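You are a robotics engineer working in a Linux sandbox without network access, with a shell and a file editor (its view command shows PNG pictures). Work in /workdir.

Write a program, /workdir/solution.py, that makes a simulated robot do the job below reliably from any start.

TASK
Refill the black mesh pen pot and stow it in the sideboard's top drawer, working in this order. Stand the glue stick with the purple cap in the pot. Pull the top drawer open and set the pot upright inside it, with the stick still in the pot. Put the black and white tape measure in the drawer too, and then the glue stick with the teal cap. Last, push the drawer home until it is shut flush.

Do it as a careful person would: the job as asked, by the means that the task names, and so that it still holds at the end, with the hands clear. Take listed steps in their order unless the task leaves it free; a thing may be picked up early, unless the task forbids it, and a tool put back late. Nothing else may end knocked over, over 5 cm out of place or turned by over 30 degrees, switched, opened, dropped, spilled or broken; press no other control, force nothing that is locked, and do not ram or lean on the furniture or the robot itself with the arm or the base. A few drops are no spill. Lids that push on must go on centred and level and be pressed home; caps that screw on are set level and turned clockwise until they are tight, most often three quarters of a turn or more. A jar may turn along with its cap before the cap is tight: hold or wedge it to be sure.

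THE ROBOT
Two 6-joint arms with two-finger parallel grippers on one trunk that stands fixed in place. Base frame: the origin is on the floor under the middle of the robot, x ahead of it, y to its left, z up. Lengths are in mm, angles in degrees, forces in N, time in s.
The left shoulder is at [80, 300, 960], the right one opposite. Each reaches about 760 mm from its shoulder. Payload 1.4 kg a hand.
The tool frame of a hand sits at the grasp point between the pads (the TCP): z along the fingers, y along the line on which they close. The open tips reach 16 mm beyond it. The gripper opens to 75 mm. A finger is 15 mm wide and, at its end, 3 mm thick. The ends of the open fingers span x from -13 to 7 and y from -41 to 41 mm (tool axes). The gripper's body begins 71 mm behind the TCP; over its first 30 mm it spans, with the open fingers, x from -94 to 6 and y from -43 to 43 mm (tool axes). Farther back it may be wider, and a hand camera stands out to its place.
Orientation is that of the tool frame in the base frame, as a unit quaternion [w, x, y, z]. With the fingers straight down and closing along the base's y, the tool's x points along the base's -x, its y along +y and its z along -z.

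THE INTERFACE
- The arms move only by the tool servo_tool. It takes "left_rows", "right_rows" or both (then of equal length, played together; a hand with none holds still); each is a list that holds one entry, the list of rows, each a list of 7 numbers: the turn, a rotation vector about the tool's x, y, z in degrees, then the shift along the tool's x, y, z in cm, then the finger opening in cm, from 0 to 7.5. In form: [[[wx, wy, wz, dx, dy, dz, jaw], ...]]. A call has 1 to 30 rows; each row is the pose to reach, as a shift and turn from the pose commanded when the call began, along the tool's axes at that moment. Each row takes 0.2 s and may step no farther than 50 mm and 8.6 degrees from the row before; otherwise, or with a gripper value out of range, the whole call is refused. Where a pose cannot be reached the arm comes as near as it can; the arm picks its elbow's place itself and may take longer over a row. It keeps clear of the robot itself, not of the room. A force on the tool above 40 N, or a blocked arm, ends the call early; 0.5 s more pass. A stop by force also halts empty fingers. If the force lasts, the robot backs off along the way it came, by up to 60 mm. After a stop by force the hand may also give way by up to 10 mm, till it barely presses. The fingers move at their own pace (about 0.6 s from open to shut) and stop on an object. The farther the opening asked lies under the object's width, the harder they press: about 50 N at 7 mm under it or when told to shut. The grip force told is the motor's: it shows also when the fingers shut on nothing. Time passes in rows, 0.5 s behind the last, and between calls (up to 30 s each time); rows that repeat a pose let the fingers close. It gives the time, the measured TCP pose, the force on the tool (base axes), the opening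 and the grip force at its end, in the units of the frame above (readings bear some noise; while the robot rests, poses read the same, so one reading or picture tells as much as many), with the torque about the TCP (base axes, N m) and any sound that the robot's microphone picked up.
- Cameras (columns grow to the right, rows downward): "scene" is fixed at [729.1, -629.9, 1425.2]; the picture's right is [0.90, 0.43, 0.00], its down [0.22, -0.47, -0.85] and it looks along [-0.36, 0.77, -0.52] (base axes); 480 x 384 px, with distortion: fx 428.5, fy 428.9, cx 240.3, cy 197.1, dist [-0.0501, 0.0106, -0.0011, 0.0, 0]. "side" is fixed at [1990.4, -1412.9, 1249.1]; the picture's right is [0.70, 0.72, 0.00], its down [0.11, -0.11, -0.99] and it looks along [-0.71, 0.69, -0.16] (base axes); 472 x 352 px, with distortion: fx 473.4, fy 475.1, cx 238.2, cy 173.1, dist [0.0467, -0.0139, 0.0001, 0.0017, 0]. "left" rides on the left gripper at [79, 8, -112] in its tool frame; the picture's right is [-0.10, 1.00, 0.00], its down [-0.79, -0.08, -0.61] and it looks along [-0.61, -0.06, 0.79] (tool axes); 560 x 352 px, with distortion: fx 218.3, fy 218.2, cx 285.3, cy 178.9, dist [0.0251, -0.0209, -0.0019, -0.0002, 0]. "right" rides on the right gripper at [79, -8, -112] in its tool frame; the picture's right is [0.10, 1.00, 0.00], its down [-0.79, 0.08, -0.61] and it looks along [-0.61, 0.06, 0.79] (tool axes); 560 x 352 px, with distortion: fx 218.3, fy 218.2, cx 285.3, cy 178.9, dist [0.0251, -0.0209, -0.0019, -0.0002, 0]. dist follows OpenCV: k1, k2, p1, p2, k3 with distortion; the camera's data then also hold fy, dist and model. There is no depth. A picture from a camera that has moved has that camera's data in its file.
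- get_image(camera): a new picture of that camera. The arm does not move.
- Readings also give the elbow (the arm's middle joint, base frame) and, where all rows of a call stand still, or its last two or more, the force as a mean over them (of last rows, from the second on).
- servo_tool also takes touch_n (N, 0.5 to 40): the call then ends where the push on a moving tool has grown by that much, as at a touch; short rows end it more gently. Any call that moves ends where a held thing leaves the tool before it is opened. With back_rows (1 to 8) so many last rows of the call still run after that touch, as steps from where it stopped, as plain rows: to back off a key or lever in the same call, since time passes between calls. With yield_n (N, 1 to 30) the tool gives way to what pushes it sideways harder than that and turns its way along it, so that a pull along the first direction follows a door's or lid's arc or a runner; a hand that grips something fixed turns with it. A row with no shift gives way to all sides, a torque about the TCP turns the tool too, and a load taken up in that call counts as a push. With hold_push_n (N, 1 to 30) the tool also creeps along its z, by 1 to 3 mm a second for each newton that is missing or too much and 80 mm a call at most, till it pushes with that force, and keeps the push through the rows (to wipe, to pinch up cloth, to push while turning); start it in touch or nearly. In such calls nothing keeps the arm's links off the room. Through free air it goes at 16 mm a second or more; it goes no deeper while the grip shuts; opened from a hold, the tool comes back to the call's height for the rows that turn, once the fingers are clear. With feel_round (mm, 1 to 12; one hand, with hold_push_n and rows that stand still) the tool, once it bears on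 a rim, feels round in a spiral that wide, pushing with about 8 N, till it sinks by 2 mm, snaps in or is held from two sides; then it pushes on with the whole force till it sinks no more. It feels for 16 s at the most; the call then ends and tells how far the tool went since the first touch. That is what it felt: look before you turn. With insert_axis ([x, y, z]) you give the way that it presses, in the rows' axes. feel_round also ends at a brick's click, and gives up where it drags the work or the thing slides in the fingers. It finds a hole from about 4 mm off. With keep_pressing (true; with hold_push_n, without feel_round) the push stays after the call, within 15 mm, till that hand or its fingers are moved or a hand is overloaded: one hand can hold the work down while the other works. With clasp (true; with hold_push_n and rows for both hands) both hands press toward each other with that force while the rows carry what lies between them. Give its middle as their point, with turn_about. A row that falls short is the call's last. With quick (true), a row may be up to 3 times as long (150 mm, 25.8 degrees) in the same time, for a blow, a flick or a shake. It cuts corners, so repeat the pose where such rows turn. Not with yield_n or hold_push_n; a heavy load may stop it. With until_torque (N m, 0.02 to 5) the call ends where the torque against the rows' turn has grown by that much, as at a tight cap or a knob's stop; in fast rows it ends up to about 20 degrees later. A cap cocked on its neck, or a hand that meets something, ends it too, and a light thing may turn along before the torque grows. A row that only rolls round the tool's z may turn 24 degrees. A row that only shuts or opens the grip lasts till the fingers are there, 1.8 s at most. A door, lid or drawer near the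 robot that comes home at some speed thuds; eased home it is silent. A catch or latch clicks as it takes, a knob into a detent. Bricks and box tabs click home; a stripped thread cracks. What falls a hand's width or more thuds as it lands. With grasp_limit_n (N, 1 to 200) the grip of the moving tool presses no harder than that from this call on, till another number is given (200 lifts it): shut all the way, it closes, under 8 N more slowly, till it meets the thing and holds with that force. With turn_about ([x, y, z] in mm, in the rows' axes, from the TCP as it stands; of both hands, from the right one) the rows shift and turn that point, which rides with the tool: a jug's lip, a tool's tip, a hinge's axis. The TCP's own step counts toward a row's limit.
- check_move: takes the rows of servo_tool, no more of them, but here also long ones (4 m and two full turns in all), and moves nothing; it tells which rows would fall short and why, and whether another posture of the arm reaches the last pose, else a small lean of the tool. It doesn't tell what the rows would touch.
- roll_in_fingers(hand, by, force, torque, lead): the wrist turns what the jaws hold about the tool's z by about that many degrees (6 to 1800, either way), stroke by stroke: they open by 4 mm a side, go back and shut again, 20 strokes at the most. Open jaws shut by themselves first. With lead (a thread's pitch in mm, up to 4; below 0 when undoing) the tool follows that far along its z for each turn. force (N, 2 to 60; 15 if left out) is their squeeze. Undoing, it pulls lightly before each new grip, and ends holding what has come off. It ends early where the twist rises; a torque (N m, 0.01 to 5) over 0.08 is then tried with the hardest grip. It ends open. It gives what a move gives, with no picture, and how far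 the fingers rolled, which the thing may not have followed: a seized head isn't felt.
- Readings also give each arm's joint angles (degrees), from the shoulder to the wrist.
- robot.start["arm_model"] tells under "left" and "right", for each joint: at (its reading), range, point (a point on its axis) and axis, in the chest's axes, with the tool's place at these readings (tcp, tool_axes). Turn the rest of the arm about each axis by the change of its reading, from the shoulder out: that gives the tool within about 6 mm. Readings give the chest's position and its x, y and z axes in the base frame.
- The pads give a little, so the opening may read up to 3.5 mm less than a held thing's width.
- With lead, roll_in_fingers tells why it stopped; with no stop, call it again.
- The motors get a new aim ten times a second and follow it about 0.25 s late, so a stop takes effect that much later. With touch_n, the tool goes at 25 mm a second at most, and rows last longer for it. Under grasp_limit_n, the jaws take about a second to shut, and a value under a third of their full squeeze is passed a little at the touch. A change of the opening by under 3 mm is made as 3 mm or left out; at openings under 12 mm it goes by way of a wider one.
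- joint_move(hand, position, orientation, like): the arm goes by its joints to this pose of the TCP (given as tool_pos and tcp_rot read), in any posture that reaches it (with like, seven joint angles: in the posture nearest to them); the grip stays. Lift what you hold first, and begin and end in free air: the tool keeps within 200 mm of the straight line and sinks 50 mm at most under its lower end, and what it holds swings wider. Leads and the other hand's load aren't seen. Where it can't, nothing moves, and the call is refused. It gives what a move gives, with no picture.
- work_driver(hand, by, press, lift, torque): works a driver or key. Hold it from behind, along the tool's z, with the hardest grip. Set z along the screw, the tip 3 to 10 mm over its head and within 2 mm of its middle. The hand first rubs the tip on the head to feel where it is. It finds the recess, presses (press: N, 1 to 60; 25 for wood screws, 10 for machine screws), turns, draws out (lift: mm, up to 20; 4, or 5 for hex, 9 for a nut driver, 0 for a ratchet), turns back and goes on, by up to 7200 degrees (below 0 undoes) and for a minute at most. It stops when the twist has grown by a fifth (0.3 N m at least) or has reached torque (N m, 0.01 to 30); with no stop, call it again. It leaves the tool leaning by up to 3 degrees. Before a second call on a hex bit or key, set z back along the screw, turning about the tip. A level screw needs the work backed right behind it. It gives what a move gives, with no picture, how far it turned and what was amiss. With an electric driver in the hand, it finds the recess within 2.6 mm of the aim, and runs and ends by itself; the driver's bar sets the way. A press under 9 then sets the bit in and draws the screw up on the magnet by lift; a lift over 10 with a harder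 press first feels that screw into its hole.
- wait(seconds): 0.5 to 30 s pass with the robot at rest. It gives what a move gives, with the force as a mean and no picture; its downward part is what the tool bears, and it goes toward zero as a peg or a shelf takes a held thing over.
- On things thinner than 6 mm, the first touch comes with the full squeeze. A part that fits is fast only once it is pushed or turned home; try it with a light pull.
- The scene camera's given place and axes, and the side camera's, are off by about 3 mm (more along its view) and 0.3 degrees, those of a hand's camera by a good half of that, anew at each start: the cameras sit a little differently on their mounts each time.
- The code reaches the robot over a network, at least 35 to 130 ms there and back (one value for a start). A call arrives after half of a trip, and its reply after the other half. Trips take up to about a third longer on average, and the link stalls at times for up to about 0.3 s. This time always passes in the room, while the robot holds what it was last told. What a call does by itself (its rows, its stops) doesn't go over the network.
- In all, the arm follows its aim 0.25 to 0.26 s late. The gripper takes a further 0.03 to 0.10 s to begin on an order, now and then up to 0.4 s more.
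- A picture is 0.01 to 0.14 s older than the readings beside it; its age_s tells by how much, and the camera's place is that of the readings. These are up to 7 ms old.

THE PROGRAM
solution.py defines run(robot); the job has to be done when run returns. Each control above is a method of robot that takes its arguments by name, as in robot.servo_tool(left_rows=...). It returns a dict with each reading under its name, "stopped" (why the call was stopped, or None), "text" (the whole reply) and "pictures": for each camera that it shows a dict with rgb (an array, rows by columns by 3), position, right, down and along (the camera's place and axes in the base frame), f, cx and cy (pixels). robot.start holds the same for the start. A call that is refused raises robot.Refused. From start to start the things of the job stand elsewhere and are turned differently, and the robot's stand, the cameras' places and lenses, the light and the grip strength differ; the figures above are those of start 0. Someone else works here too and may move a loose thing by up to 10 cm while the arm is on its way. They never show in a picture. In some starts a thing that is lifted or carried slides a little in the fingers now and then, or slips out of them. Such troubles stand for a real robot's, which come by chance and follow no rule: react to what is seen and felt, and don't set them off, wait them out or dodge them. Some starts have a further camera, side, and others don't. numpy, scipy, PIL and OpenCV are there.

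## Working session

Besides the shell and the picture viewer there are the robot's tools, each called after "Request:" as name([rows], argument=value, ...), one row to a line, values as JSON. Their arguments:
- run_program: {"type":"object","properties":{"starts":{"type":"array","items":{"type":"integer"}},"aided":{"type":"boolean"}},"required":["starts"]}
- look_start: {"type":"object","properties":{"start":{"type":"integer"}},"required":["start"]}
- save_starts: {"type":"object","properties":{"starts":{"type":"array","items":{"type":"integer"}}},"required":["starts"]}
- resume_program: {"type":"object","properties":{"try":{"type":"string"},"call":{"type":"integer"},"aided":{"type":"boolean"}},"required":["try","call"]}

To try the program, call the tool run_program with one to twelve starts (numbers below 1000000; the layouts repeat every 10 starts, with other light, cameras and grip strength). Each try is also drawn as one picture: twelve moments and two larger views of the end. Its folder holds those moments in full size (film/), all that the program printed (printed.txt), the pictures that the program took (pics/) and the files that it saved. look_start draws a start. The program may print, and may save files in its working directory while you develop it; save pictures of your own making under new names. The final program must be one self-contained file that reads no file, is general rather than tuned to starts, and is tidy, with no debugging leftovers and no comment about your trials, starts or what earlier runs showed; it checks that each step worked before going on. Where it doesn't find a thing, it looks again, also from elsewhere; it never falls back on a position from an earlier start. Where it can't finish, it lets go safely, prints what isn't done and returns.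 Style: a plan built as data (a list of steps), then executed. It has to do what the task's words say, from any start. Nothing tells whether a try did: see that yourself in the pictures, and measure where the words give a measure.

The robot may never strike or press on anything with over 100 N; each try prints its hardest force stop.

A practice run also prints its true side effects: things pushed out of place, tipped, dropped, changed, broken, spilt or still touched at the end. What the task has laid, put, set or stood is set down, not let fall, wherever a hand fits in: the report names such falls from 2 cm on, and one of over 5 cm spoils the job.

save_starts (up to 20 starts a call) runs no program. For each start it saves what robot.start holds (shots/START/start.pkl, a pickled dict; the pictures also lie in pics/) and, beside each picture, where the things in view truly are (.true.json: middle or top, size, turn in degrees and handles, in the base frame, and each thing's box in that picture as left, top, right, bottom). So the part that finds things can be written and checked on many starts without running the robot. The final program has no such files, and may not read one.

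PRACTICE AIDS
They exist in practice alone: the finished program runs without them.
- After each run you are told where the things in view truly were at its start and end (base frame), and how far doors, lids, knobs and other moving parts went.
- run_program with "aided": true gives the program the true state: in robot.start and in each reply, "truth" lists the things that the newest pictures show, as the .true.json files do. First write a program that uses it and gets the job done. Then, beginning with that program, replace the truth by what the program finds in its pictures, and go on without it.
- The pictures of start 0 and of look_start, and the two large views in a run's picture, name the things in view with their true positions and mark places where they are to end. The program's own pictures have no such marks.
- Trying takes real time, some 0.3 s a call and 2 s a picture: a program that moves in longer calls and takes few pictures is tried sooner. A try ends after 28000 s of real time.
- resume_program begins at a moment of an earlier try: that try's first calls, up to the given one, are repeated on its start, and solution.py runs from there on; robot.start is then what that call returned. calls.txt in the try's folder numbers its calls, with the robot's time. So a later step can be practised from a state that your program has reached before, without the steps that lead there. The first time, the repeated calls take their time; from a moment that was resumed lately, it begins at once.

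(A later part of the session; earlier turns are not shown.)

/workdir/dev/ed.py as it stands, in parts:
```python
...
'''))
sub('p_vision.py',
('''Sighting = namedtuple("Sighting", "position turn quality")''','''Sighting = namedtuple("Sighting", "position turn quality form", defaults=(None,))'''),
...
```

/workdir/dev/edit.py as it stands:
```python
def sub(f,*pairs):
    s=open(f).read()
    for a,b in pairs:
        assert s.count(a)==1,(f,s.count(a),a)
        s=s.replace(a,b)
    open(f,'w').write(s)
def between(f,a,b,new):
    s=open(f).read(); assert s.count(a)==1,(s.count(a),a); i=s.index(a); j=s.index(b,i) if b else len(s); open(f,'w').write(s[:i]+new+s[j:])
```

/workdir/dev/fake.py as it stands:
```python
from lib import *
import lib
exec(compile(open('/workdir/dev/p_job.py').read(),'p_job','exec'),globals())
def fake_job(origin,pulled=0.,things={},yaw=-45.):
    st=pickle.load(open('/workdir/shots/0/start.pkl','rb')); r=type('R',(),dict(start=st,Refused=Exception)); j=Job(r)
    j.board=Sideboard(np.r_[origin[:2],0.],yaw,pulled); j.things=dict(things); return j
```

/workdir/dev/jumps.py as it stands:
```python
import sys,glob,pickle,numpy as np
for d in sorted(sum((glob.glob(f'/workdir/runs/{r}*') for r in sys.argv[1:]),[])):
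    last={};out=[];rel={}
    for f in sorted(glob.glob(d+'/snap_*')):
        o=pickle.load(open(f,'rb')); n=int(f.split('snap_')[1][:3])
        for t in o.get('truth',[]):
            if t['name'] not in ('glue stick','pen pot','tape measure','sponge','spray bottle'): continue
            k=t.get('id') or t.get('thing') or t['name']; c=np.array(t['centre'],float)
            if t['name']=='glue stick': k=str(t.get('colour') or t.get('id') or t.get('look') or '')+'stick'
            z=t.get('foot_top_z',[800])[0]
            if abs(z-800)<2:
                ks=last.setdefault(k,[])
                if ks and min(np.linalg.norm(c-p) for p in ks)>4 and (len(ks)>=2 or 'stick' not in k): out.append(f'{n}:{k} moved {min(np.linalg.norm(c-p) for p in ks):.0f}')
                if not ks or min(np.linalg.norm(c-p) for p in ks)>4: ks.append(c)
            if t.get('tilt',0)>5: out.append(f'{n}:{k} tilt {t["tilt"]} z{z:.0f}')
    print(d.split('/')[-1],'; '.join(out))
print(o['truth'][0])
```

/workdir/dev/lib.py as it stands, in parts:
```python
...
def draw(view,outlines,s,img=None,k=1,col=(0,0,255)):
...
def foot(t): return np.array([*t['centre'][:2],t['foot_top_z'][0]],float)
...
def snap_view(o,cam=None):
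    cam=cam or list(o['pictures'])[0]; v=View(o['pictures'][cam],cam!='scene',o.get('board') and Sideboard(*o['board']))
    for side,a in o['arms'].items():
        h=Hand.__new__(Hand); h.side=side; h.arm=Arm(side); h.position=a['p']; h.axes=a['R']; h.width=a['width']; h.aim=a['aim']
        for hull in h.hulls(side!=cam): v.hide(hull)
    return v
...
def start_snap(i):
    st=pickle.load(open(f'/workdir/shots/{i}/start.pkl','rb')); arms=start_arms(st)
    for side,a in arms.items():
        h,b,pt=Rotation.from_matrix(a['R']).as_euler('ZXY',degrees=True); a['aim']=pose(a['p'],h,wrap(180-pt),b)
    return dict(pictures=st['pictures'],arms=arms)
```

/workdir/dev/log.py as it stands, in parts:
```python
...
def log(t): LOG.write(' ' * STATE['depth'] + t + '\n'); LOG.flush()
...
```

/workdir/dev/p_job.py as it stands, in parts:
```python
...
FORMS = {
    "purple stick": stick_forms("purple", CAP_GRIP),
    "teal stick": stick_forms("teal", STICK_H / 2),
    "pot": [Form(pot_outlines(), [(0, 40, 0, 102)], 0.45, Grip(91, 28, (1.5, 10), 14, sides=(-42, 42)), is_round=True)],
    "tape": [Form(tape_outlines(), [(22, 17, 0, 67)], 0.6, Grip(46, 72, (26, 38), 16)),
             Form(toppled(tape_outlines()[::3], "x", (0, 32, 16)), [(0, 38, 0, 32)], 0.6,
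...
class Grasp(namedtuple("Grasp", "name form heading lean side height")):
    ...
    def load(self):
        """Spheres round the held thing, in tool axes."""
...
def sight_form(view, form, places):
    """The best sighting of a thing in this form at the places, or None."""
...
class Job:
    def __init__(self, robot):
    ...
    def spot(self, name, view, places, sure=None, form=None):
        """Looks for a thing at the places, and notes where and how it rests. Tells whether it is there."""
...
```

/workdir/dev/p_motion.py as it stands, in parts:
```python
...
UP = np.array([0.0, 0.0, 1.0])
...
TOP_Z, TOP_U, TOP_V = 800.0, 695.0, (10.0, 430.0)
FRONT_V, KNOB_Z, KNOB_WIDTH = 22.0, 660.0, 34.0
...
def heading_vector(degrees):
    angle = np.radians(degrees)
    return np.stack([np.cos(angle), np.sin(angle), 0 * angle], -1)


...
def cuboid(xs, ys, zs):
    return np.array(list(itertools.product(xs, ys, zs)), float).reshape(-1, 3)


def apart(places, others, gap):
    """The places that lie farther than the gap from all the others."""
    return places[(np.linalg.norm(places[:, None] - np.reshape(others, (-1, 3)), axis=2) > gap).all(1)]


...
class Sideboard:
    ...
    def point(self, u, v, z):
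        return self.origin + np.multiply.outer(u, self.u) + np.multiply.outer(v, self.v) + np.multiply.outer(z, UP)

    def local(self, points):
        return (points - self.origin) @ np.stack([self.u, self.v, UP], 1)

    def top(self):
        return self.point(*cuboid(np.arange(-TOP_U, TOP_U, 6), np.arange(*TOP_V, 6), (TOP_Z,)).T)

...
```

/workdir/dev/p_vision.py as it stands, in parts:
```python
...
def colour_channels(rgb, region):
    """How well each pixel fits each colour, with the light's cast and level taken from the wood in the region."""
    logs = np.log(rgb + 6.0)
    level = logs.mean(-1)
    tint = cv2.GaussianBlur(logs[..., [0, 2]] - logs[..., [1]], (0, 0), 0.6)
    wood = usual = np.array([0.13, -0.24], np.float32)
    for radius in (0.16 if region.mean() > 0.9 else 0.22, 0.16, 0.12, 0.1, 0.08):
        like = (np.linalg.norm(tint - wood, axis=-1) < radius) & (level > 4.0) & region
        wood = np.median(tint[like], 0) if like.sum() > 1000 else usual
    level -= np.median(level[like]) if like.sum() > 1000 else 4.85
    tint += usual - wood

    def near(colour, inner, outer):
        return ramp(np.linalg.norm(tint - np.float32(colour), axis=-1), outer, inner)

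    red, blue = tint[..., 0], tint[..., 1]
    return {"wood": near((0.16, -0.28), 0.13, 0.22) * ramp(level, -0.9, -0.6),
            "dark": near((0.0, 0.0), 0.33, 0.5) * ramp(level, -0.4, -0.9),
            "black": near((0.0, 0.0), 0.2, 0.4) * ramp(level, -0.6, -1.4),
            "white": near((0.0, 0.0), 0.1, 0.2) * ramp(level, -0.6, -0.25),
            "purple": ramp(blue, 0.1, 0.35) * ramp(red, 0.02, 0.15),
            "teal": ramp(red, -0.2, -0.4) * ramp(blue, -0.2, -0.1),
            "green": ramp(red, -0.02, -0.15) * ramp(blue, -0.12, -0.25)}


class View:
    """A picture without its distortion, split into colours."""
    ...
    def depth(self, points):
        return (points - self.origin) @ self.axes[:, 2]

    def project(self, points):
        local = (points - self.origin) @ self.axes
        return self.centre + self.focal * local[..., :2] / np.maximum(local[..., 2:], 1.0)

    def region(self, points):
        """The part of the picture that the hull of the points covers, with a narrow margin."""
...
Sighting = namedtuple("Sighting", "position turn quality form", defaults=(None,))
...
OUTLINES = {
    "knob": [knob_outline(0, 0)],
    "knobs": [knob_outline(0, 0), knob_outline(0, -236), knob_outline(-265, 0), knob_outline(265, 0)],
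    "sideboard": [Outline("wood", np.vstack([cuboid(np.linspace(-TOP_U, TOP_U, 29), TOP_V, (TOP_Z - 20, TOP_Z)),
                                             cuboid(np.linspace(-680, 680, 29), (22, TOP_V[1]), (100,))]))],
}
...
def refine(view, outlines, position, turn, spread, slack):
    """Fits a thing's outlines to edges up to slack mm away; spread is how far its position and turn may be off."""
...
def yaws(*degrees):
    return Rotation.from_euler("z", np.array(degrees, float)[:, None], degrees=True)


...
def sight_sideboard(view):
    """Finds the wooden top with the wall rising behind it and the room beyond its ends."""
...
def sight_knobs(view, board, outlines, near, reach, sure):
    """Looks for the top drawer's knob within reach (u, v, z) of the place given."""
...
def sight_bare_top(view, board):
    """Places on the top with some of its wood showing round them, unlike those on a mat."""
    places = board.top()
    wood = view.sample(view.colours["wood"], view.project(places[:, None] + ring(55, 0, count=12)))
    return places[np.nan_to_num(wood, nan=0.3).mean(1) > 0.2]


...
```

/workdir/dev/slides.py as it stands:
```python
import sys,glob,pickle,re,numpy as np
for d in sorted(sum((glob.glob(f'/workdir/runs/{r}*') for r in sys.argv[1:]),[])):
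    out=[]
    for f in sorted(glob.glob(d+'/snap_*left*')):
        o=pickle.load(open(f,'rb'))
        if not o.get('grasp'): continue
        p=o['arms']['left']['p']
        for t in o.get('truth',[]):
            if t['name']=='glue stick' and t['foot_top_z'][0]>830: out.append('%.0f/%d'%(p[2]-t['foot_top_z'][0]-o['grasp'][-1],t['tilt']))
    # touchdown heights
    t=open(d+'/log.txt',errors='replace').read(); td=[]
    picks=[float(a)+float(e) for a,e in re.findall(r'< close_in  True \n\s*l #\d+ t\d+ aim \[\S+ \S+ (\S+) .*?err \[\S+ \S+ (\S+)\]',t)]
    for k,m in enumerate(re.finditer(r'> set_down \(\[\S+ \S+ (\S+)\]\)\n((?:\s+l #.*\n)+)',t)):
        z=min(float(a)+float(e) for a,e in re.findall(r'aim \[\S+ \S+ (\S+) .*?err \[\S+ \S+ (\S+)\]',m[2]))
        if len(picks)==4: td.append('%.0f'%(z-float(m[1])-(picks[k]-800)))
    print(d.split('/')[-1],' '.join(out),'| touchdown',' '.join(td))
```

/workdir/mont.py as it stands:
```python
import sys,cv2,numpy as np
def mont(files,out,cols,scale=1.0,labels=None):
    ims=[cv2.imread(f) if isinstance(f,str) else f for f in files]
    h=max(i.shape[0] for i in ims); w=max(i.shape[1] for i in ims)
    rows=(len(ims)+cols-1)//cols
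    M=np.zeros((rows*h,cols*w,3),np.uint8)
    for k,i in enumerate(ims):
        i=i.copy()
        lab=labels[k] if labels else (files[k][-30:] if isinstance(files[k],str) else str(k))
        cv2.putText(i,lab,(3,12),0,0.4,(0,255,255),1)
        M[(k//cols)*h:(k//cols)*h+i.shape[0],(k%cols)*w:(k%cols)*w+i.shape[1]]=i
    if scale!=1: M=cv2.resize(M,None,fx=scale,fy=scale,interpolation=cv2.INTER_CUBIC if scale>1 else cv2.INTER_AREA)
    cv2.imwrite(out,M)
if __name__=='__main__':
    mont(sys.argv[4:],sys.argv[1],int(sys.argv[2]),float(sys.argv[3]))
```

```bash
cd /workdir/dev && cat troubles.py | head -40; python3 troubles.py 021; cat ../runs/021_*/printed.txt; python3 jumps.py 021; python3 slides.py 021 | tail -20
```

```text
import re,sys,glob,numpy as np
for f in sorted(sum((glob.glob(f'/workdir/runs/{r}*/log.txt') for r in sys.argv[1:]),[])):
    t=open(f,errors='replace').read(); out=[]
    step=''
    for l in t.split('\n'):
        if l.startswith('=== ') and '->' not in l: step=l[4:40]
        if '< look_over' in l and 'False' in l: out.append(f'[{step}] look_over False')
        if '< close_in' in l and 'False' in l: out.append(f'[{step}] close_in False')
        if 'TROUBLE' in l: out.append(f'[{step}] '+l.strip())
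        if 'RESYNC' in l: out.append(f'[{step}] resync '+l.strip()[:12]+(' STOP '+l[l.index('stopped'):][:70] if 'stopped' in l else ''))
        if 'thud' in l: out.append(f'[{step}] thud')
        if '-> False' in l: out.append(l[:40])
    print(f.split('/')[-2],'; '.join(out))
021_start111 
021_start120 
021_start121 
021_start122 
021_start123 
021_start124 
021_start125 
021_start126 
021_start127 
021_start128 
021_start129 
021_start111 
021_start120 
021_start121 
021_start122 
021_start123 
021_start124 19:stick tilt 6 z804
021_start125 9:pen pot moved 6
021_start126 
021_start127 
021_start128 
021_start129 
{'name': 'glue stick', 'centre': [727.0, 106.0, 628.0], 'size': [25.0, 24.0, 97.0], 'yaw': -124.0, 'tilt': 0, 'foot_top_z': [579.0, 676.0]}
021_start111 -0/1 -1/2 | touchdown 
021_start120 -0/2 -1/2 | touchdown 
021_start121 -0/2 -1/2 | touchdown 
021_start122 2/1 2/1 | touchdown 
021_start123 -0/1 -1/0 | touchdown 
021_start124 0/3 0/3 | touchdown 
021_start125 1/2 1/2 | touchdown 
021_start126 -2/2 -2/2 | touchdown 
021_start127 -1/1 -2/1 | touchdown 
021_start128 2/1 2/1 | touchdown 
021_start129 2/2 1/1 | touchdown 
```

Request:
save_starts(starts=[200,201,202,203,204,205,206,207,208,209,210,211,212,213,214,215,216,217,218,219])

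```text
shots/200: start.pkl, pics/000_scene.true.json, pics/000_right.true.json, pics/000_left.true.json, pics/000_side.true.json
shots/201: start.pkl, pics/000_scene.true.json, pics/000_right.true.json, pics/000_left.true.json, pics/000_side.true.json
shots/202: start.pkl, pics/000_scene.true.json, pics/000_right.true.json, pics/000_left.true.json, pics/000_side.true.json
start 203: the simulator could not run this start; take another
shots/204: start.pkl, pics/000_scene.true.json, pics/000_right.true.json, pics/000_left.true.json, pics/000_side.true.json
shots/205: start.pkl, pics/000_scene.true.json, pics/000_right.true.json, pics/000_left.true.json, pics/000_side.true.json
shots/206: start.pkl, pics/000_scene.true.json, pics/000_right.true.json, pics/000_left.true.json, pics/000_side.true.json
shots/207: start.pkl, pics/000_scene.true.json, pics/000_right.true.json, pics/000_left.true.json, pics/000_side.true.json
shots/208: start.pkl, pics/000_scene.true.json, pics/000_right.true.json, pics/000_left.true.json, pics/000_side.true.json
shots/209: start.pkl, pics/000_scene.true.json, pics/000_right.true.json, pics/000_left.true.json, pics/000_side.true.json
shots/210: start.pkl, pics/000_scene.true.json, pics/000_right.true.json, pics/000_left.true.json, pics/000_side.true.json
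start 211: the simulator could not run this start; take another
shots/212: start.pkl, pics/000_scene.true.json, pics/000_right.true.json, pics/000_left.true.json, pics/000_side.true.json
start 213: the simulator could not run this start; take another
shots/214: start.pkl, pics/000_scene.true.json, pics/000_right.true.json, pics/000_left.true.json, pics/000_side.true.json
shots/215: start.pkl, pics/000_scene.true.json, pics/000_right.true.json, pics/000_left.true.json, pics/000_side.true.json
shots/216: start.pkl, pics/000_scene.true.json, pics/000_right.true.json, pics/000_left.true.json, pics/000_side.true.json
shots/217: start.pkl, pics/000_scene.true.json, pics/000_right.true.json, pics/000_left.true.json, pics/000_side.true.json
shots/218: start.pkl, pics/000_scene.true.json, pics/000_right.true.json, pics/000_left.true.json, pics/000_side.true.json
shots/219: start.pkl, pics/000_scene.true.json, pics/000_right.true.json, pics/000_left.true.json, pics/000_side.true.json
```

```bash
cd /workdir && ls shots | tr '\n' ' '; ls shots/200 shots/200/pics; cat dev/data.py dev/snaps.py | head -40; nproc
```

```text
0 1 10 12 13 14 15 16 17 18 19 2 200 201 202 204 205 206 207 208 209 210 212 214 215 216 217 218 219 3 4 5 6 7 8 9 shots/200:
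pics
start.pkl

shots/200/pics:
000_left.json
000_left.png
000_left.true.json
000_right.json
000_right.png
000_right.true.json
000_scene.json
000_scene.png
000_scene.true.json
000_side.json
000_side.png
000_side.true.json
from snaps import *
def named(truth):
    """job things by my names; sticks told apart later by caller"""
    out={}
    for t in truth:
        n={'pen pot':'pot','tape measure':'tape'}.get(t['name'],t['name'])
        if n=='spray bottle' and 'size' in t: n='bottle'
        if n=='glue stick': out.setdefault('sticks',[]).append(t)
        elif n in ('pot','tape','bottle','top craft sideboard drawer'): out.setdefault(n,t)
    return out
def crop(p,X,half,size=160):
    c=proj(p,X); d=(np.array(X)-p['position'])@np.array(p['along']); r=half*p['f']/d
    M=np.array([[2*r/size,0,c[0]-r],[0,2*r/size,c[1]-r]])
    return cv2.warpAffine(p['rgb'][...,::-1],M,(size,size),flags=cv2.INTER_CUBIC|cv2.WARP_INVERSE_MAP)
from util import *
def snaps(run,pat='*'):
    for f in sorted(glob.glob(f'/workdir/runs/{run}*/snap_{pat}.pkl')):
        o=pickle.load(open(f,'rb')); yield f,o,list(o['pictures'].values())[0]
if __name__=='__main__':
    S=list(snaps(sys.argv[1],sys.argv[4] if len(sys.argv)>4 else '*'))
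    if len(sys.argv)>5: S=[S[int(i)] for i in sys.argv[5].split(',')]
    mont([p['rgb'][...,::-1].copy() for f,o,p in S],'/workdir/view/a.png',int(sys.argv[2]),float(sys.argv[3]),labels=[f.split('/')[-2][3:]+f.split('snap')[-1][:-4] for f,o,p in S])
2
```

```bash
cd /workdir/dev && cat > t23.py <<'EOF'
from fake import *
NAMES={'pot':'pen pot','tape':'tape measure','purple stick':'glue stick','teal stick':'glue stick'}
lo,hi=int(sys.argv[1]),int(sys.argv[2])
for i in range(lo,hi):
    if not os.path.exists(f'/workdir/shots/{i}/start.pkl'): continue
    o=start_snap(i); truth=json.load(open(f'/workdir/shots/{i}/pics/000_scene.true.json'))
    truth=truth['things'] if isinstance(truth,dict) else truth
    v=snap_view(o,'scene'); b=sight_sideboard(v); out=[]
    D=[t for t in truth if t['name']=='top craft sideboard drawer']
    if b is None: print(i,'NO BOARD'); continue
    k=sight_knobs(v,b,'knobs',b.point(0.,0.,KNOB_Z),(TOP_U,24,0),0.4)
    true=np.array([*D[0]['centre'][:2],0.])-155.5*heading_vector(45) if D else None
    if k is None: out.append('no knob; v err %.0f'%(b.local(true)[1] if D else 0)); b.origin=true if D else b.origin
    else:
        b.origin=k*[1,1,0]
        if D and np.linalg.norm(b.origin-true)>9: out.append('origin err %s'%b.local(true)[:2])
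    if abs(b.yaw+45)>1: out.append('yaw %.1f'%b.yaw)
    o['board']=(b.origin,b.yaw,0.); v=snap_view(o,'scene'); j=fake_job(b.origin,yaw=b.yaw); places=b.top()
    for name in ('bottle','sponge'):
        if j.spot(name,v,places):
            places=apart(places,[j.things[name].position],110); e=np.linalg.norm(b.local(j.things[name].position)[:2]-{'bottle':(-270,361),'sponge':(-270,101)}[name])
            if e>15: out.append('%s err %.0f q%.2f'%(name,e,j.things[name].quality))
        else: out.append(name+' none')
    places=sight_bare_top(v,b)
    for name in ("pot", "purple stick", "teal stick", "tape"):
        ok=j.spot(name,v,places); T=[t for t in truth if t['name']==NAMES[name]]
        if not ok:
            out.append(name+' none'); continue
        e=min([np.linalg.norm(foot(t)-j.things[name].position) for t in T],default=-1); q=j.things[name].quality
        if e>20 or e<0: out.append('%s WRONG err %.0f q %.2f at %s'%(name,e,q,b.local(j.things[name].position)[:2]))
    print(i,np.round(v.origin),'; '.join(out),flush=True)
EOF
(python3 t23.py 200 210 > /tmp/a.txt 2>&1 & python3 t23.py 210 220 > /tmp/b.txt 2>&1; wait); cat /tmp/a.txt /tmp/b.txt
```

```text
200 [ 725. -872. 1709.] teal stick none; tape none
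201 [ 878. -354. 1489.] 
202 [ 750. -493. 1430.] 
204 [ 829. -738. 1733.] 
205 [ 628. -467. 1551.] 
206 [ 648. -352. 1641.] 
207 [ 944. -783. 1574.] origin err [-5.5 14.3]; tape WRONG err 21 q 0.97 at [-475.6   65.4]
208 [ 724. -202. 1698.] bottle err 330 q0.37
209 [ 741. -509. 1479.] 
210 [ 720. -432. 1574.] origin err [ 8.5 -3.1]
212 [ 795. -194. 1664.] 
214 [ 530. -422. 1645.] 
215 [1115. -556. 1677.] 
216 [ 616. -345. 1659.] 
217 [ 769. -814. 1645.] 
218 [  962. -1132.  1777.] 
219 NO BOARD
```

```bash
cd /workdir/dev && cat > t24.py <<'EOF'
from fake import *
from util import mont
ims=[]
for i in map(int,sys.argv[1:]):
    o=start_snap(i); v=snap_view(o,'scene'); im=draw(v,[],None)
    ims+=[im,cv2.cvtColor((v.colours['wood']*255).astype(np.uint8),cv2.COLOR_GRAY2BGR)]
    print(i,v.origin,v.axes[:,2])
mont(ims,'/workdir/view/a.png',4,0.9)
EOF
python3 t24.py 219 208 200 218
```

```text
219 [ 1196.8 -1036.3  1798.6] [-0.5  0.7 -0.5]
208 [ 724.5 -202.4 1697.8] [-0.4  0.4 -0.8]
200 [ 725.2 -872.2 1708.7] [-0.3  0.8 -0.6]
218 [  962.1 -1131.9  1777.2] [-0.4  0.8 -0.5]
```

View /workdir/view/a.png

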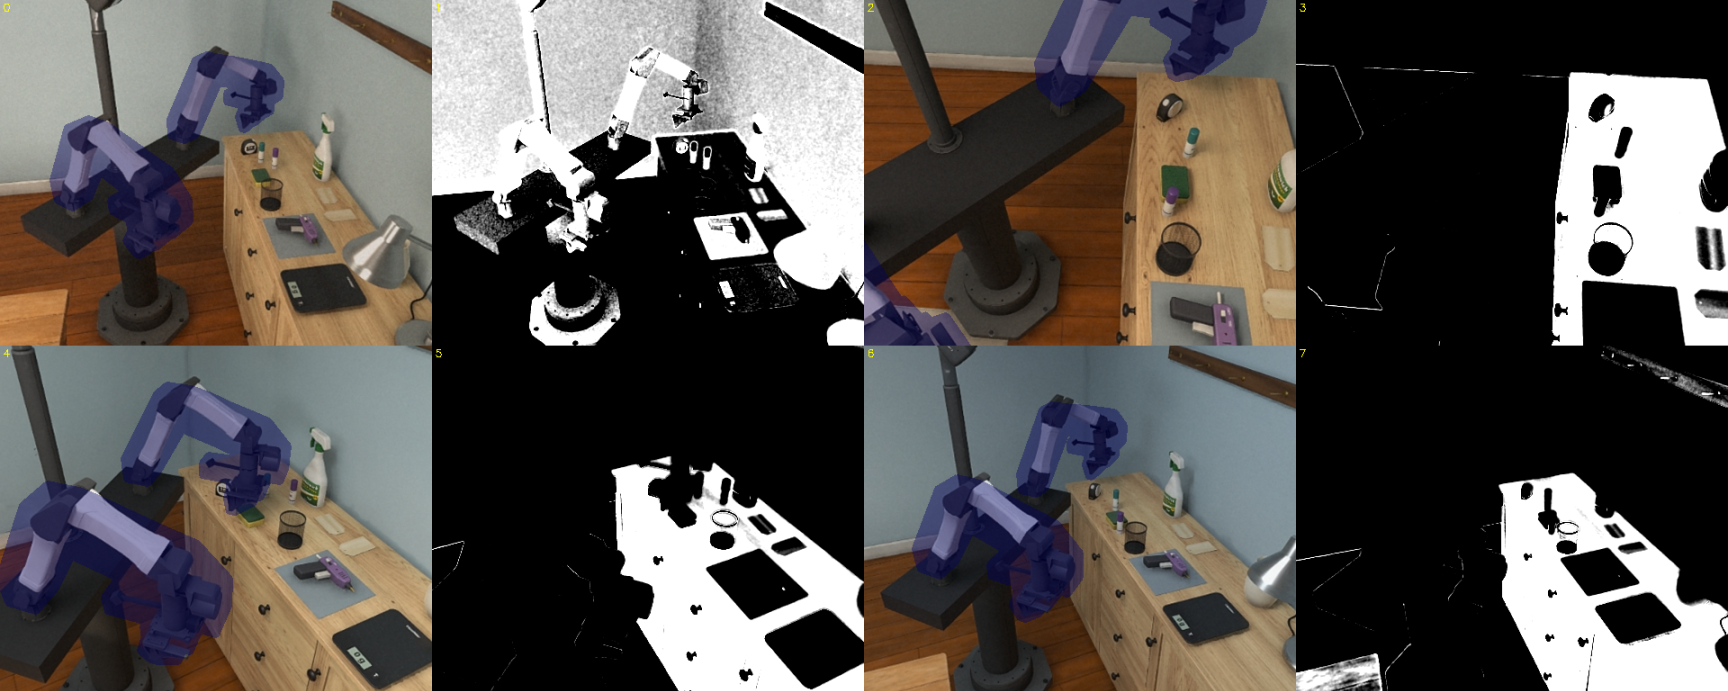

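```bash
cd /workdir/dev && cat > t25.py <<'EOF'
from fake import *
def true_board(i):
    for cam in ('scene','side','left','right'):
        f=f'/workdir/shots/{i}/pics/000_{cam}.true.json'
        if not os.path.exists(f): continue
        truth=json.load(open(f)); truth=truth['things'] if isinstance(truth,dict) else truth
        D=[t for t in truth if t['name']=='top craft sideboard drawer']
        if D: return Sideboard(np.array([*D[0]['centre'][:2],0.])-155.5*heading_vector(45),-45.)
if __name__=='__main__':
  R={}
  for i in sorted(map(int,os.listdir('/workdir/shots'))):
    o=start_snap(i); b=true_board(i); row=[]
    for cam in ('scene','left'):
        v=snap_view(o,cam); logs=np.log(v.rgb+6); tint=logs[...,[0,2]]-logs[...,[1]]; level=logs.mean(-1)
        m=v.region(b.point(*cuboid(np.linspace(-690,0,20),np.linspace(20,420,8),(800,)).T))&v.seen&(level>3.8)
        if m.sum()<500: continue
        w=np.median(tint[m],0); R.setdefault(cam,[]).append([*w,np.median(level[m]),i])
        if cam=='scene':
            m2=v.region(b.point(*cuboid(np.linspace(-690,690,20),(440,),(1000,1100,1150)).T))&v.seen&(level>3.8)
            if m2.sum()>300: R.setdefault('wall',[]).append([*(np.median(tint[m2],0)-w),np.median(level[m2])-np.median(level[m]),i])
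  np.set_printoptions(precision=2)
  for k,x in R.items():
    x=np.array(x); print(k,len(x),'mean',x.mean(0)[:3],'sd',x.std(0)[:3],'min',x.min(0)[:3],'max',x.max(0)[:3]); d=np.linalg.norm(x[:,:2]-x.mean(0)[:2],axis=1); print(x[np.argsort(-d)[:5]])
EOF
python3 t25.py
```

```text
scene 36 mean [ 0.14 -0.28  4.88] sd [0.03 0.04 0.11] min [ 0.08 -0.37  4.62] max [ 0.21 -0.2   5.1 ]
[[  0.21  -0.37   4.85 208.  ]
 [  0.2   -0.35   4.78 219.  ]
 [  0.1   -0.2    5.1  206.  ]
 [  0.1   -0.21   4.79   6.  ]
 [  0.19  -0.33   4.96  10.  ]]
wall 34 mean [-0.23  0.29  0.19] sd [0.01 0.01 0.08] min [-0.25  0.28 -0.03] max [-0.21  0.31  0.37]
[[ -0.21   0.28   0.29  18.  ]
 [ -0.25   0.31   0.17 210.  ]
 [ -0.25   0.31   0.22  16.  ]
 [ -0.25   0.31   0.28  14.  ]
 [ -0.25   0.31   0.17  13.  ]]
left 36 mean [ 0.15 -0.27  4.91] sd [0.03 0.04 0.13] min [ 0.08 -0.37  4.65] max [ 0.24 -0.19  5.16]
[[  0.24  -0.37   4.68  18.  ]
 [  0.22  -0.34   5.16   9.  ]
 [  0.09  -0.19   4.93   6.  ]
 [  0.18  -0.36   4.72 208.  ]
 [  0.08  -0.24   4.89 215.  ]]
```

```bash
cd /workdir/dev && cat > t26.py <<'EOF'
from fake import *
import collections
def est(rgb,region,start,radii):
    logs=np.log(rgb+6.); level=logs.mean(-1); tint=cv2.GaussianBlur(logs[...,[0,2]]-logs[...,[1]],(0,0),.6)
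    ok=(level>4)&region; tint=tint[ok]; wood=np.float32(start); usual=np.float32([.13,-.24])
    for r in radii:
        like=np.linalg.norm(tint-wood,axis=-1)<r
        wood=np.median(tint[like],0) if like.sum()>1000 else usual
    return wood
import lib
cap={}
def cc(rgb,region): cap['a']=(rgb,region); return {}
lib.colour_channels=cc; lib.View.__init__.__globals__['colour_channels']=cc
np.set_printoptions(precision=2)
E=[]
for d in sorted(glob.glob('/workdir/runs/02[01]_*')+glob.glob('/workdir/runs/019_*')):
    rows=collections.defaultdict(list)
    for f in sorted(glob.glob(d+'/snap_*.pkl'))[:40]:
        o=pickle.load(open(f,'rb')); cam=list(o['pictures'])[0]; View(o['pictures'][cam],cam!='scene',o['board'] and Sideboard(*o['board'])); rgb,reg=cap['a']
        rows[cam].append((f.split('/')[-2:],est(rgb,reg,(.13,-.24),(.16 if reg.mean()>.9 else .22,.16,.12,.1,.08)),est(rgb,reg,(.15,-.28),(.14,.12,.1,.08))))
    for cam,r in rows.items():
        med=np.median([x[2] for x in r],0)
        for f,a,b in r:
            E.append((np.linalg.norm(a-med),np.linalg.norm(b-med)))
            if np.linalg.norm(a-b)>.03: print(f,a,b,med)
print(np.percentile(E,[50,90,99,100],axis=0))
for i in sorted(map(int,os.listdir('/workdir/shots'))):
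    o=start_snap(i)
    for cam in o['pictures']:
        View(o['pictures'][cam],cam!='scene'); rgb,reg=cap['a']; a=est(rgb,reg,(.13,-.24),(.16,.16,.12,.1,.08)); b=est(rgb,reg,(.15,-.28),(.14,.12,.1,.08))
        if np.linalg.norm(a-b)>.03 and cam!='right': print(i,cam,a,b)
EOF
time python3 t26.py
```

```text
[[0.01 0.01]
 [0.02 0.02]
 [0.03 0.03]
 [0.04 0.04]]
9 side [-0.03 -0.06] [ 0.24 -0.39]
219 scene [ 0.06 -0.09] [ 0.24 -0.38]
real	0m56.185s
user	0m49.747s
sys	0m4.728s
```

```bash
cd /workdir/dev && cat > e1.py <<'EOF'
from edit import *
sub('p_vision.py',('''    wood = usual = np.array([0.13, -0.24], np.float32)
    for radius in (0.16 if region.mean() > 0.9 else 0.22, 0.16, 0.12, 0.1, 0.08):
''','''    wood, usual = np.float32([(0.15, -0.28), (0.13, -0.24)])
    for radius in (0.14, 0.12, 0.1, 0.08):
'''))
EOF
python3 e1.py
```

```text
(no output)
```

Request:
save_starts(starts=[220,221,222,223,224,225,226,227,228,229,230,231,232,233,234,235,236,237,238,239])

```text
shots/220: start.pkl, pics/000_scene.true.json, pics/000_right.true.json, pics/000_left.true.json, pics/000_side.true.json
shots/221: start.pkl, pics/000_scene.true.json, pics/000_right.true.json, pics/000_left.true.json, pics/000_side.true.json
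shots/222: start.pkl, pics/000_scene.true.json, pics/000_right.true.json, pics/000_left.true.json, pics/000_side.true.json
shots/223: start.pkl, pics/000_scene.true.json, pics/000_right.true.json, pics/000_left.true.json, pics/000_side.true.json
shots/224: start.pkl, pics/000_scene.true.json, pics/000_right.true.json, pics/000_left.true.json, pics/000_side.true.json
shots/225: start.pkl, pics/000_scene.true.json, pics/000_right.true.json, pics/000_left.true.json, pics/000_side.true.json
shots/226: start.pkl, pics/000_scene.true.json, pics/000_right.true.json, pics/000_left.true.json, pics/000_side.true.json
shots/227: start.pkl, pics/000_scene.true.json, pics/000_right.true.json, pics/000_left.true.json, pics/000_side.true.json
shots/228: start.pkl, pics/000_scene.true.json, pics/000_right.true.json, pics/000_left.true.json, pics/000_side.true.json
shots/229: start.pkl, pics/000_scene.true.json, pics/000_right.true.json, pics/000_left.true.json, pics/000_side.true.json
shots/230: start.pkl, pics/000_scene.true.json, pics/000_right.true.json, pics/000_left.true.json, pics/000_side.true.json
shots/231: start.pkl, pics/000_scene.true.json, pics/000_right.true.json, pics/000_left.true.json, pics/000_side.true.json
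shots/232: start.pkl, pics/000_scene.true.json, pics/000_right.true.json, pics/000_left.true.json, pics/000_side.true.json
start 233: the simulator could not run this start; take another
shots/234: start.pkl, pics/000_scene.true.json, pics/000_right.true.json, pics/000_left.true.json, pics/000_side.true.json
shots/235: start.pkl, pics/000_scene.true.json, pics/000_right.true.json, pics/000_left.true.json, pics/000_side.true.json
shots/236: start.pkl, pics/000_scene.true.json, pics/000_right.true.json, pics/000_left.true.json, pics/000_side.true.json
shots/237: start.pkl, pics/000_scene.true.json, pics/000_right.true.json, pics/000_left.true.json, pics/000_side.true.json
shots/238: start.pkl, pics/000_scene.true.json, pics/000_right.true.json, pics/000_left.true.json, pics/000_side.true.json
shots/239: start.pkl, pics/000_scene.true.json, pics/000_right.true.json, pics/000_left.true.json, pics/000_side.true.json
```

Request:
save_starts(starts=[240,241,242,243,244,245,246,247,248,249,250,251,252,253,254,255,256,257,258,259])

```text
shots/240: start.pkl, pics/000_scene.true.json, pics/000_right.true.json, pics/000_left.true.json, pics/000_side.true.json
start 241: the simulator could not run this start; take another
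shots/242: start.pkl, pics/000_scene.true.json, pics/000_right.true.json, pics/000_left.true.json, pics/000_side.true.json
shots/243: start.pkl, pics/000_scene.true.json, pics/000_right.true.json, pics/000_left.true.json, pics/000_side.true.json
shots/244: start.pkl, pics/000_scene.true.json, pics/000_right.true.json, pics/000_left.true.json, pics/000_side.true.json
shots/245: start.pkl, pics/000_scene.true.json, pics/000_right.true.json, pics/000_left.true.json, pics/000_side.true.json
shots/246: start.pkl, pics/000_scene.true.json, pics/000_right.true.json, pics/000_left.true.json, pics/000_side.true.json
shots/247: start.pkl, pics/000_scene.true.json, pics/000_right.true.json, pics/000_left.true.json, pics/000_side.true.json
shots/248: start.pkl, pics/000_scene.true.json, pics/000_right.true.json, pics/000_left.true.json, pics/000_side.true.json
shots/249: start.pkl, pics/000_scene.true.json, pics/000_right.true.json, pics/000_left.true.json, pics/000_side.true.json
shots/250: start.pkl, pics/000_scene.true.json, pics/000_right.true.json, pics/000_left.true.json, pics/000_side.true.json
shots/251: start.pkl, pics/000_scene.true.json, pics/000_right.true.json, pics/000_left.true.json, pics/000_side.true.json
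shots/252: start.pkl, pics/000_scene.true.json, pics/000_right.true.json, pics/000_left.true.json, pics/000_side.true.json
shots/253: start.pkl, pics/000_scene.true.json, pics/000_right.true.json, pics/000_left.true.json, pics/000_side.true.json
shots/254: start.pkl, pics/000_scene.true.json, pics/000_right.true.json, pics/000_left.true.json, pics/000_side.true.json
shots/255: start.pkl, pics/000_scene.true.json, pics/000_right.true.json, pics/000_left.true.json, pics/000_side.true.json
shots/256: start.pkl, pics/000_scene.true.json, pics/000_right.true.json, pics/000_left.true.json, pics/000_side.true.json
shots/257: start.pkl, pics/000_scene.true.json, pics/000_right.true.json, pics/000_left.true.json, pics/000_side.true.json
shots/258: start.pkl, pics/000_scene.true.json, pics/000_right.true.json, pics/000_left.true.json, pics/000_side.true.json
shots/259: start.pkl, pics/000_scene.true.json, pics/000_right.true.json, pics/000_left.true.json, pics/000_side.true.json
```

Request:
save_starts(starts=[260,261,262,263,264,265,266,267,268,269,270,271,272,273,274,275,276,277,278,279])

```text
shots/260: start.pkl, pics/000_scene.true.json, pics/000_right.true.json, pics/000_left.true.json, pics/000_side.true.json
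start 261: the simulator could not run this start; take another
shots/262: start.pkl, pics/000_scene.true.json, pics/000_right.true.json, pics/000_left.true.json, pics/000_side.true.json
shots/263: start.pkl, pics/000_scene.true.json, pics/000_right.true.json, pics/000_left.true.json, pics/000_side.true.json
shots/264: start.pkl, pics/000_scene.true.json, pics/000_right.true.json, pics/000_left.true.json, pics/000_side.true.json
shots/265: start.pkl, pics/000_scene.true.json, pics/000_right.true.json, pics/000_left.true.json, pics/000_side.true.json
shots/266: start.pkl, pics/000_scene.true.json, pics/000_right.true.json, pics/000_left.true.json, pics/000_side.true.json
shots/267: start.pkl, pics/000_scene.true.json, pics/000_right.true.json, pics/000_left.true.json, pics/000_side.true.json
shots/268: start.pkl, pics/000_scene.true.json, pics/000_right.true.json, pics/000_left.true.json, pics/000_side.true.json
shots/269: start.pkl, pics/000_scene.true.json, pics/000_right.true.json, pics/000_left.true.json, pics/000_side.true.json
shots/270: start.pkl, pics/000_scene.true.json, pics/000_right.true.json, pics/000_left.true.json, pics/000_side.true.json
shots/271: start.pkl, pics/000_scene.true.json, pics/000_right.true.json, pics/000_left.true.json, pics/000_side.true.json
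shots/272: start.pkl, pics/000_scene.true.json, pics/000_right.true.json, pics/000_left.true.json, pics/000_side.true.json
shots/273: start.pkl, pics/000_scene.true.json, pics/000_right.true.json, pics/000_left.true.json, pics/000_side.true.json
shots/274: start.pkl, pics/000_scene.true.json, pics/000_right.true.json, pics/000_left.true.json, pics/000_side.true.json
shots/275: start.pkl, pics/000_scene.true.json, pics/000_right.true.json, pics/000_left.true.json, pics/000_side.true.json
shots/276: start.pkl, pics/000_scene.true.json, pics/000_right.true.json, pics/000_left.true.json, pics/000_side.true.json
shots/277: start.pkl, pics/000_scene.true.json, pics/000_right.true.json, pics/000_left.true.json, pics/000_side.true.json
shots/278: start.pkl, pics/000_scene.true.json, pics/000_right.true.json, pics/000_left.true.json, pics/000_side.true.json
shots/279: start.pkl, pics/000_scene.true.json, pics/000_right.true.json, pics/000_left.true.json, pics/000_side.true.json
```

```bash
cd /workdir/dev && export OMP_NUM_THREADS=1 OPENBLAS_NUM_THREADS=1; time (python3 t23.py 219 250 > /tmp/a.txt 2>&1 & python3 t23.py 250 280 > /tmp/b.txt 2>&1; wait); cat /tmp/a.txt /tmp/b.txt | grep -v '\] $'; cat /tmp/a.txt /tmp/b.txt | wc -l
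```

```text
219 [ 1197. -1036.  1799.] no knob; v err 2; bottle err 21 q0.51
220 [ 121. -895. 2227.] no knob; v err 4
223 [ 1305. -1005.  1731.] origin err [-1.6 11. ]
224 [ 901. -494. 1362.] bottle err 16 q0.53
226 [-676.  307. 1749.] origin err [ -1.  -10.1]; bottle err 21 q0.42; sponge none; purple stick none; teal stick none
227 [ 962. -303. 1510.] origin err [-8.4 -3.6]
228 [ 214. -365. 1671.] origin err [7.5 7.6]
231 [ 924. -722. 1638.] origin err [-11.9  -1.1]
234 [ 749. -355. 1622.] no knob; v err -0
236 [1062. -427. 1820.] bottle err 336 q0.42
243 [1231. -602. 1536.] origin err [ -0.9 -11.7]
250 [ 647. -843. 1767.] teal stick none; tape none
252 [ 420. -404. 1650.] origin err [10.1 -1.3]
258 [ 911. -339. 1468.] yaw -46.1
259 [ 230. -356. 1707.] no knob; v err 17
265 [ 845. -206. 1640.] bottle err 325 q0.38
266 [  949. -1157.  1764.] origin err [14.2 -5.5]; bottle err 15 q0.61; purple stick WRONG err 24 q 0.85 at [-312.6  208.7]; teal stick WRONG err 22 q 0.72 at [-391.8  231.6]; tape WRONG err 23 q 0.80 at [-491.6   93.1]
270 [ 809. -900. 1635.] teal stick none; tape none
271 [ 828. -372. 1990.] no knob; v err 6
275 [ 931. -373. 1948.] origin err [ 6.  -9.8]
276 [-419.  369. 1496.] no knob; v err 59; yaw -38.9; bottle err 247 q0.30; sponge none; pot none
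58
real	1m33.308s
user	2m43.061s
sys	0m13.247s
```

```bash
cd /workdir/dev && cat > t24.py <<'EOF'
from fake import *
from util import mont
ims=[]
for i in map(int,sys.argv[1:]):
    o=start_snap(i); v=snap_view(o,'scene'); b=sight_sideboard(v)
    im=draw(v,OUTLINES['sideboard'],b and Sighting(b.origin,yaws(b.yaw)[0],1))
    ims+=[im]
mont(ims,'/workdir/view/a.png',4,0.9,labels=sys.argv[1:])
EOF
python3 t24.py 276 226 220 259 236 265 271 234
```

```text
(no output)
```

View /workdir/view/a.png

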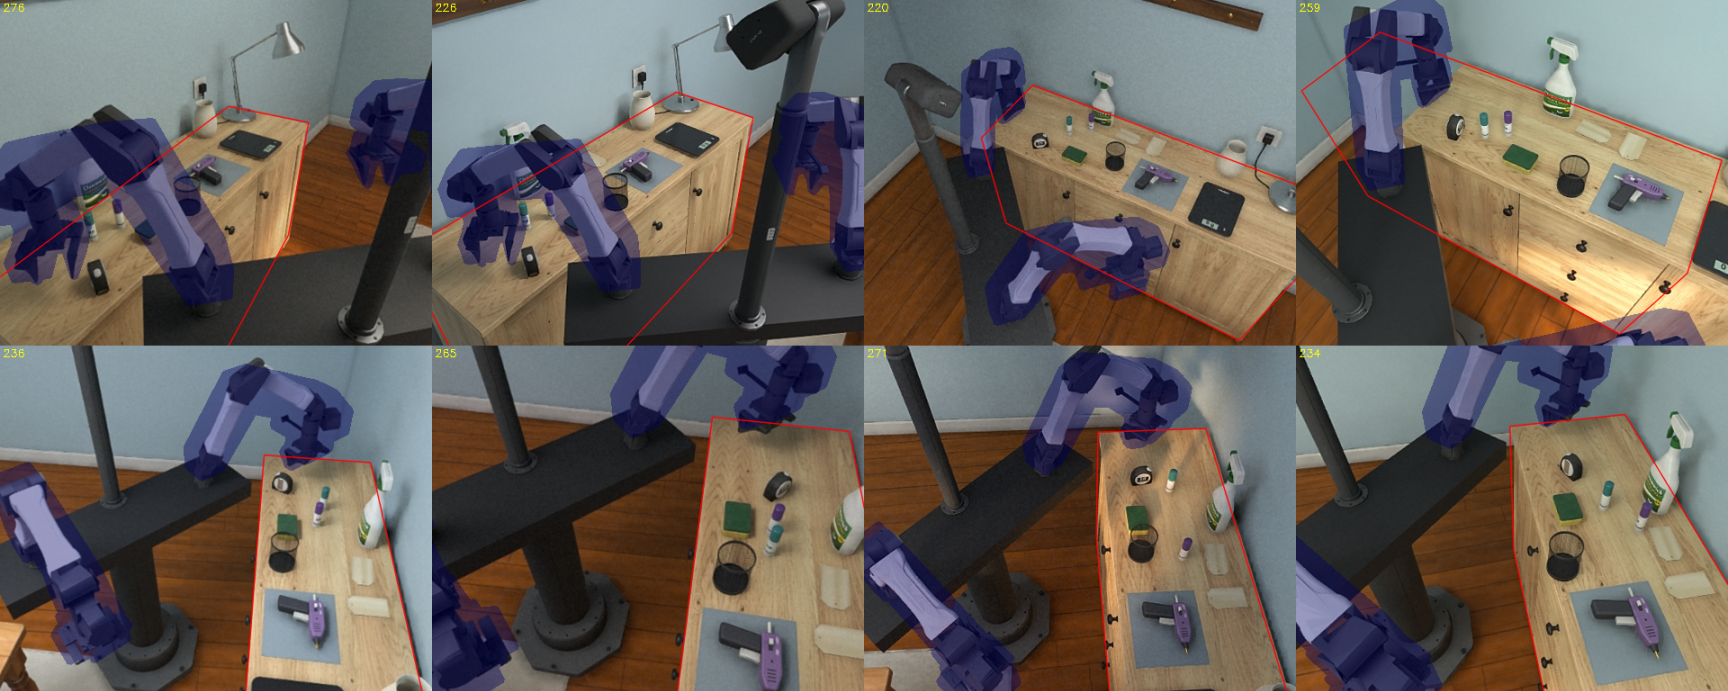

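```bash
cd /workdir/dev && cat > t27.py <<'EOF'
from t25 import *
from multiprocessing import Pool
def one(i):
    o=start_snap(i); b=true_board(i); o['board']=(b.origin,b.yaw,0.); v=snap_view(o,'scene'); places=b.top()
    tb,ts=b.point(-270.,361.,800.),b.point(-270.,101.,800.)
    near=lambda p,r: places[np.linalg.norm(places-p,axis=1)<r]
    q=lambda s: s.quality if s else 0
    S=FORMS['sponge'][0]; B=FORMS['bottle'][0]
    s1,s2=sight_form(v,S,near(ts,30)),sight_form(v,S,apart(places,[ts],60))
    b1,b2=sight_form(v,B,near(tb,40)),sight_form(v,B,apart(apart(places,[tb],70),[ts],110))
    return i,q(s1),q(s2),q(b1),q(b2),np.linalg.norm(b1.position-tb) if b1 else -1,*(b.local(b2.position)[:2] if b2 else (0,0))
if __name__=='__main__':
    R=np.array(Pool(2).map(one,sorted(map(int,os.listdir('/workdir/shots')))))
    np.set_printoptions(precision=2)
    print('sponge true',np.sort(R[:,1])[:8],'false',np.sort(R[:,2])[-8:])
    print('bottle true',np.sort(R[:,3])[:12],'false',np.sort(R[:,4])[-8:])
    print(R[np.argsort(R[:,3]-R[:,4])[:12]])
EOF
export OMP_NUM_THREADS=1 OPENBLAS_NUM_THREADS=1; time python3 t27.py
```

```text
sponge true [0.   0.23 0.23 0.61 0.64 0.65 0.67 0.68] false [0.68 0.68 0.68 0.72 0.73 0.74 0.75 0.91]
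bottle true [0.   0.31 0.35 0.35 0.37 0.39 0.41 0.42 0.42 0.44 0.46 0.46] false [0.46 0.46 0.47 0.48 0.49 0.49 0.5  0.5 ]
[[ 276.      0.23    0.43    0.      0.3    -1.   -443.34  160.16]
 [ 236.      0.98    0.38    0.39    0.42   29.66  -81.97   83.54]
 [ 265.      0.98    0.3     0.37    0.4     6.57  -86.84   89.28]
 [ 258.      0.84    0.4     0.35    0.37   19.82  -34.23  271.9 ]
 [ 208.      0.9     0.37    0.35    0.37    6.57 -144.15   56.63]
 [ 275.      0.99    0.43    0.42    0.43   14.58 -142.73   94.71]
 [   6.      0.23    0.39    0.31    0.31    5.11 -331.71  404.72]
 [ 219.      0.96    0.42    0.51    0.49   20.75  -24.08  232.75]
 [ 240.      0.97    0.34    0.47    0.41    6.15 -127.67   93.66]
 [ 272.      0.89    0.38    0.5     0.44    3.71   -2.08  207.23]
 [ 201.      0.97    0.37    0.46    0.4    14.45  -54.21  237.53]
 [ 262.      0.89    0.37    0.46    0.4     8.61  -62.14  218.7 ]]
real	1m17.431s
user	2m12.704s
sys	0m13.143s
```

```bash
cd /workdir/dev && cat > t28.py <<'EOF'
from t25 import *
from util import mont
ims=[];ims2=[]
for i in map(int,sys.argv[1:]):
    o=start_snap(i); b=true_board(i); o['board']=(b.origin,b.yaw,0.); v=snap_view(o,'scene'); tb=b.point(-270.,361.,800.)
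    s=refine(v,FORMS['bottle'][0].outlines,tb,yaws(-45)[0],(5,5,2,1,1,2),6)
    c=v.project(tb+130*UP); r=170*v.focal[0]/v.depth(tb); k=4
    im=draw(v,FORMS['bottle'][0].outlines,s,k=k); ch=cv2.resize((np.dstack([v.colours['white'],v.colours['green'],v.colours['wood']*.5])*255).astype(np.uint8),None,fx=k,fy=k)
    M=np.array([[2*r*k/300,0,(c[0]-r*.6)*k],[0,2*r*k/300,(c[1]-r)*k]])
    ims.append(cv2.warpAffine(im,M,(180,300),flags=cv2.INTER_LINEAR|cv2.WARP_INVERSE_MAP)); ims2.append(cv2.warpAffine(ch,M,(180,300),flags=cv2.INTER_LINEAR|cv2.WARP_INVERSE_MAP))
cv2.imwrite('/workdir/view/a.png',np.vstack([np.hstack(ims),np.hstack(ims2)]))
EOF
python3 t28.py 236 265 258 275 219 6 226 259 220
```

```text
(no output)
```

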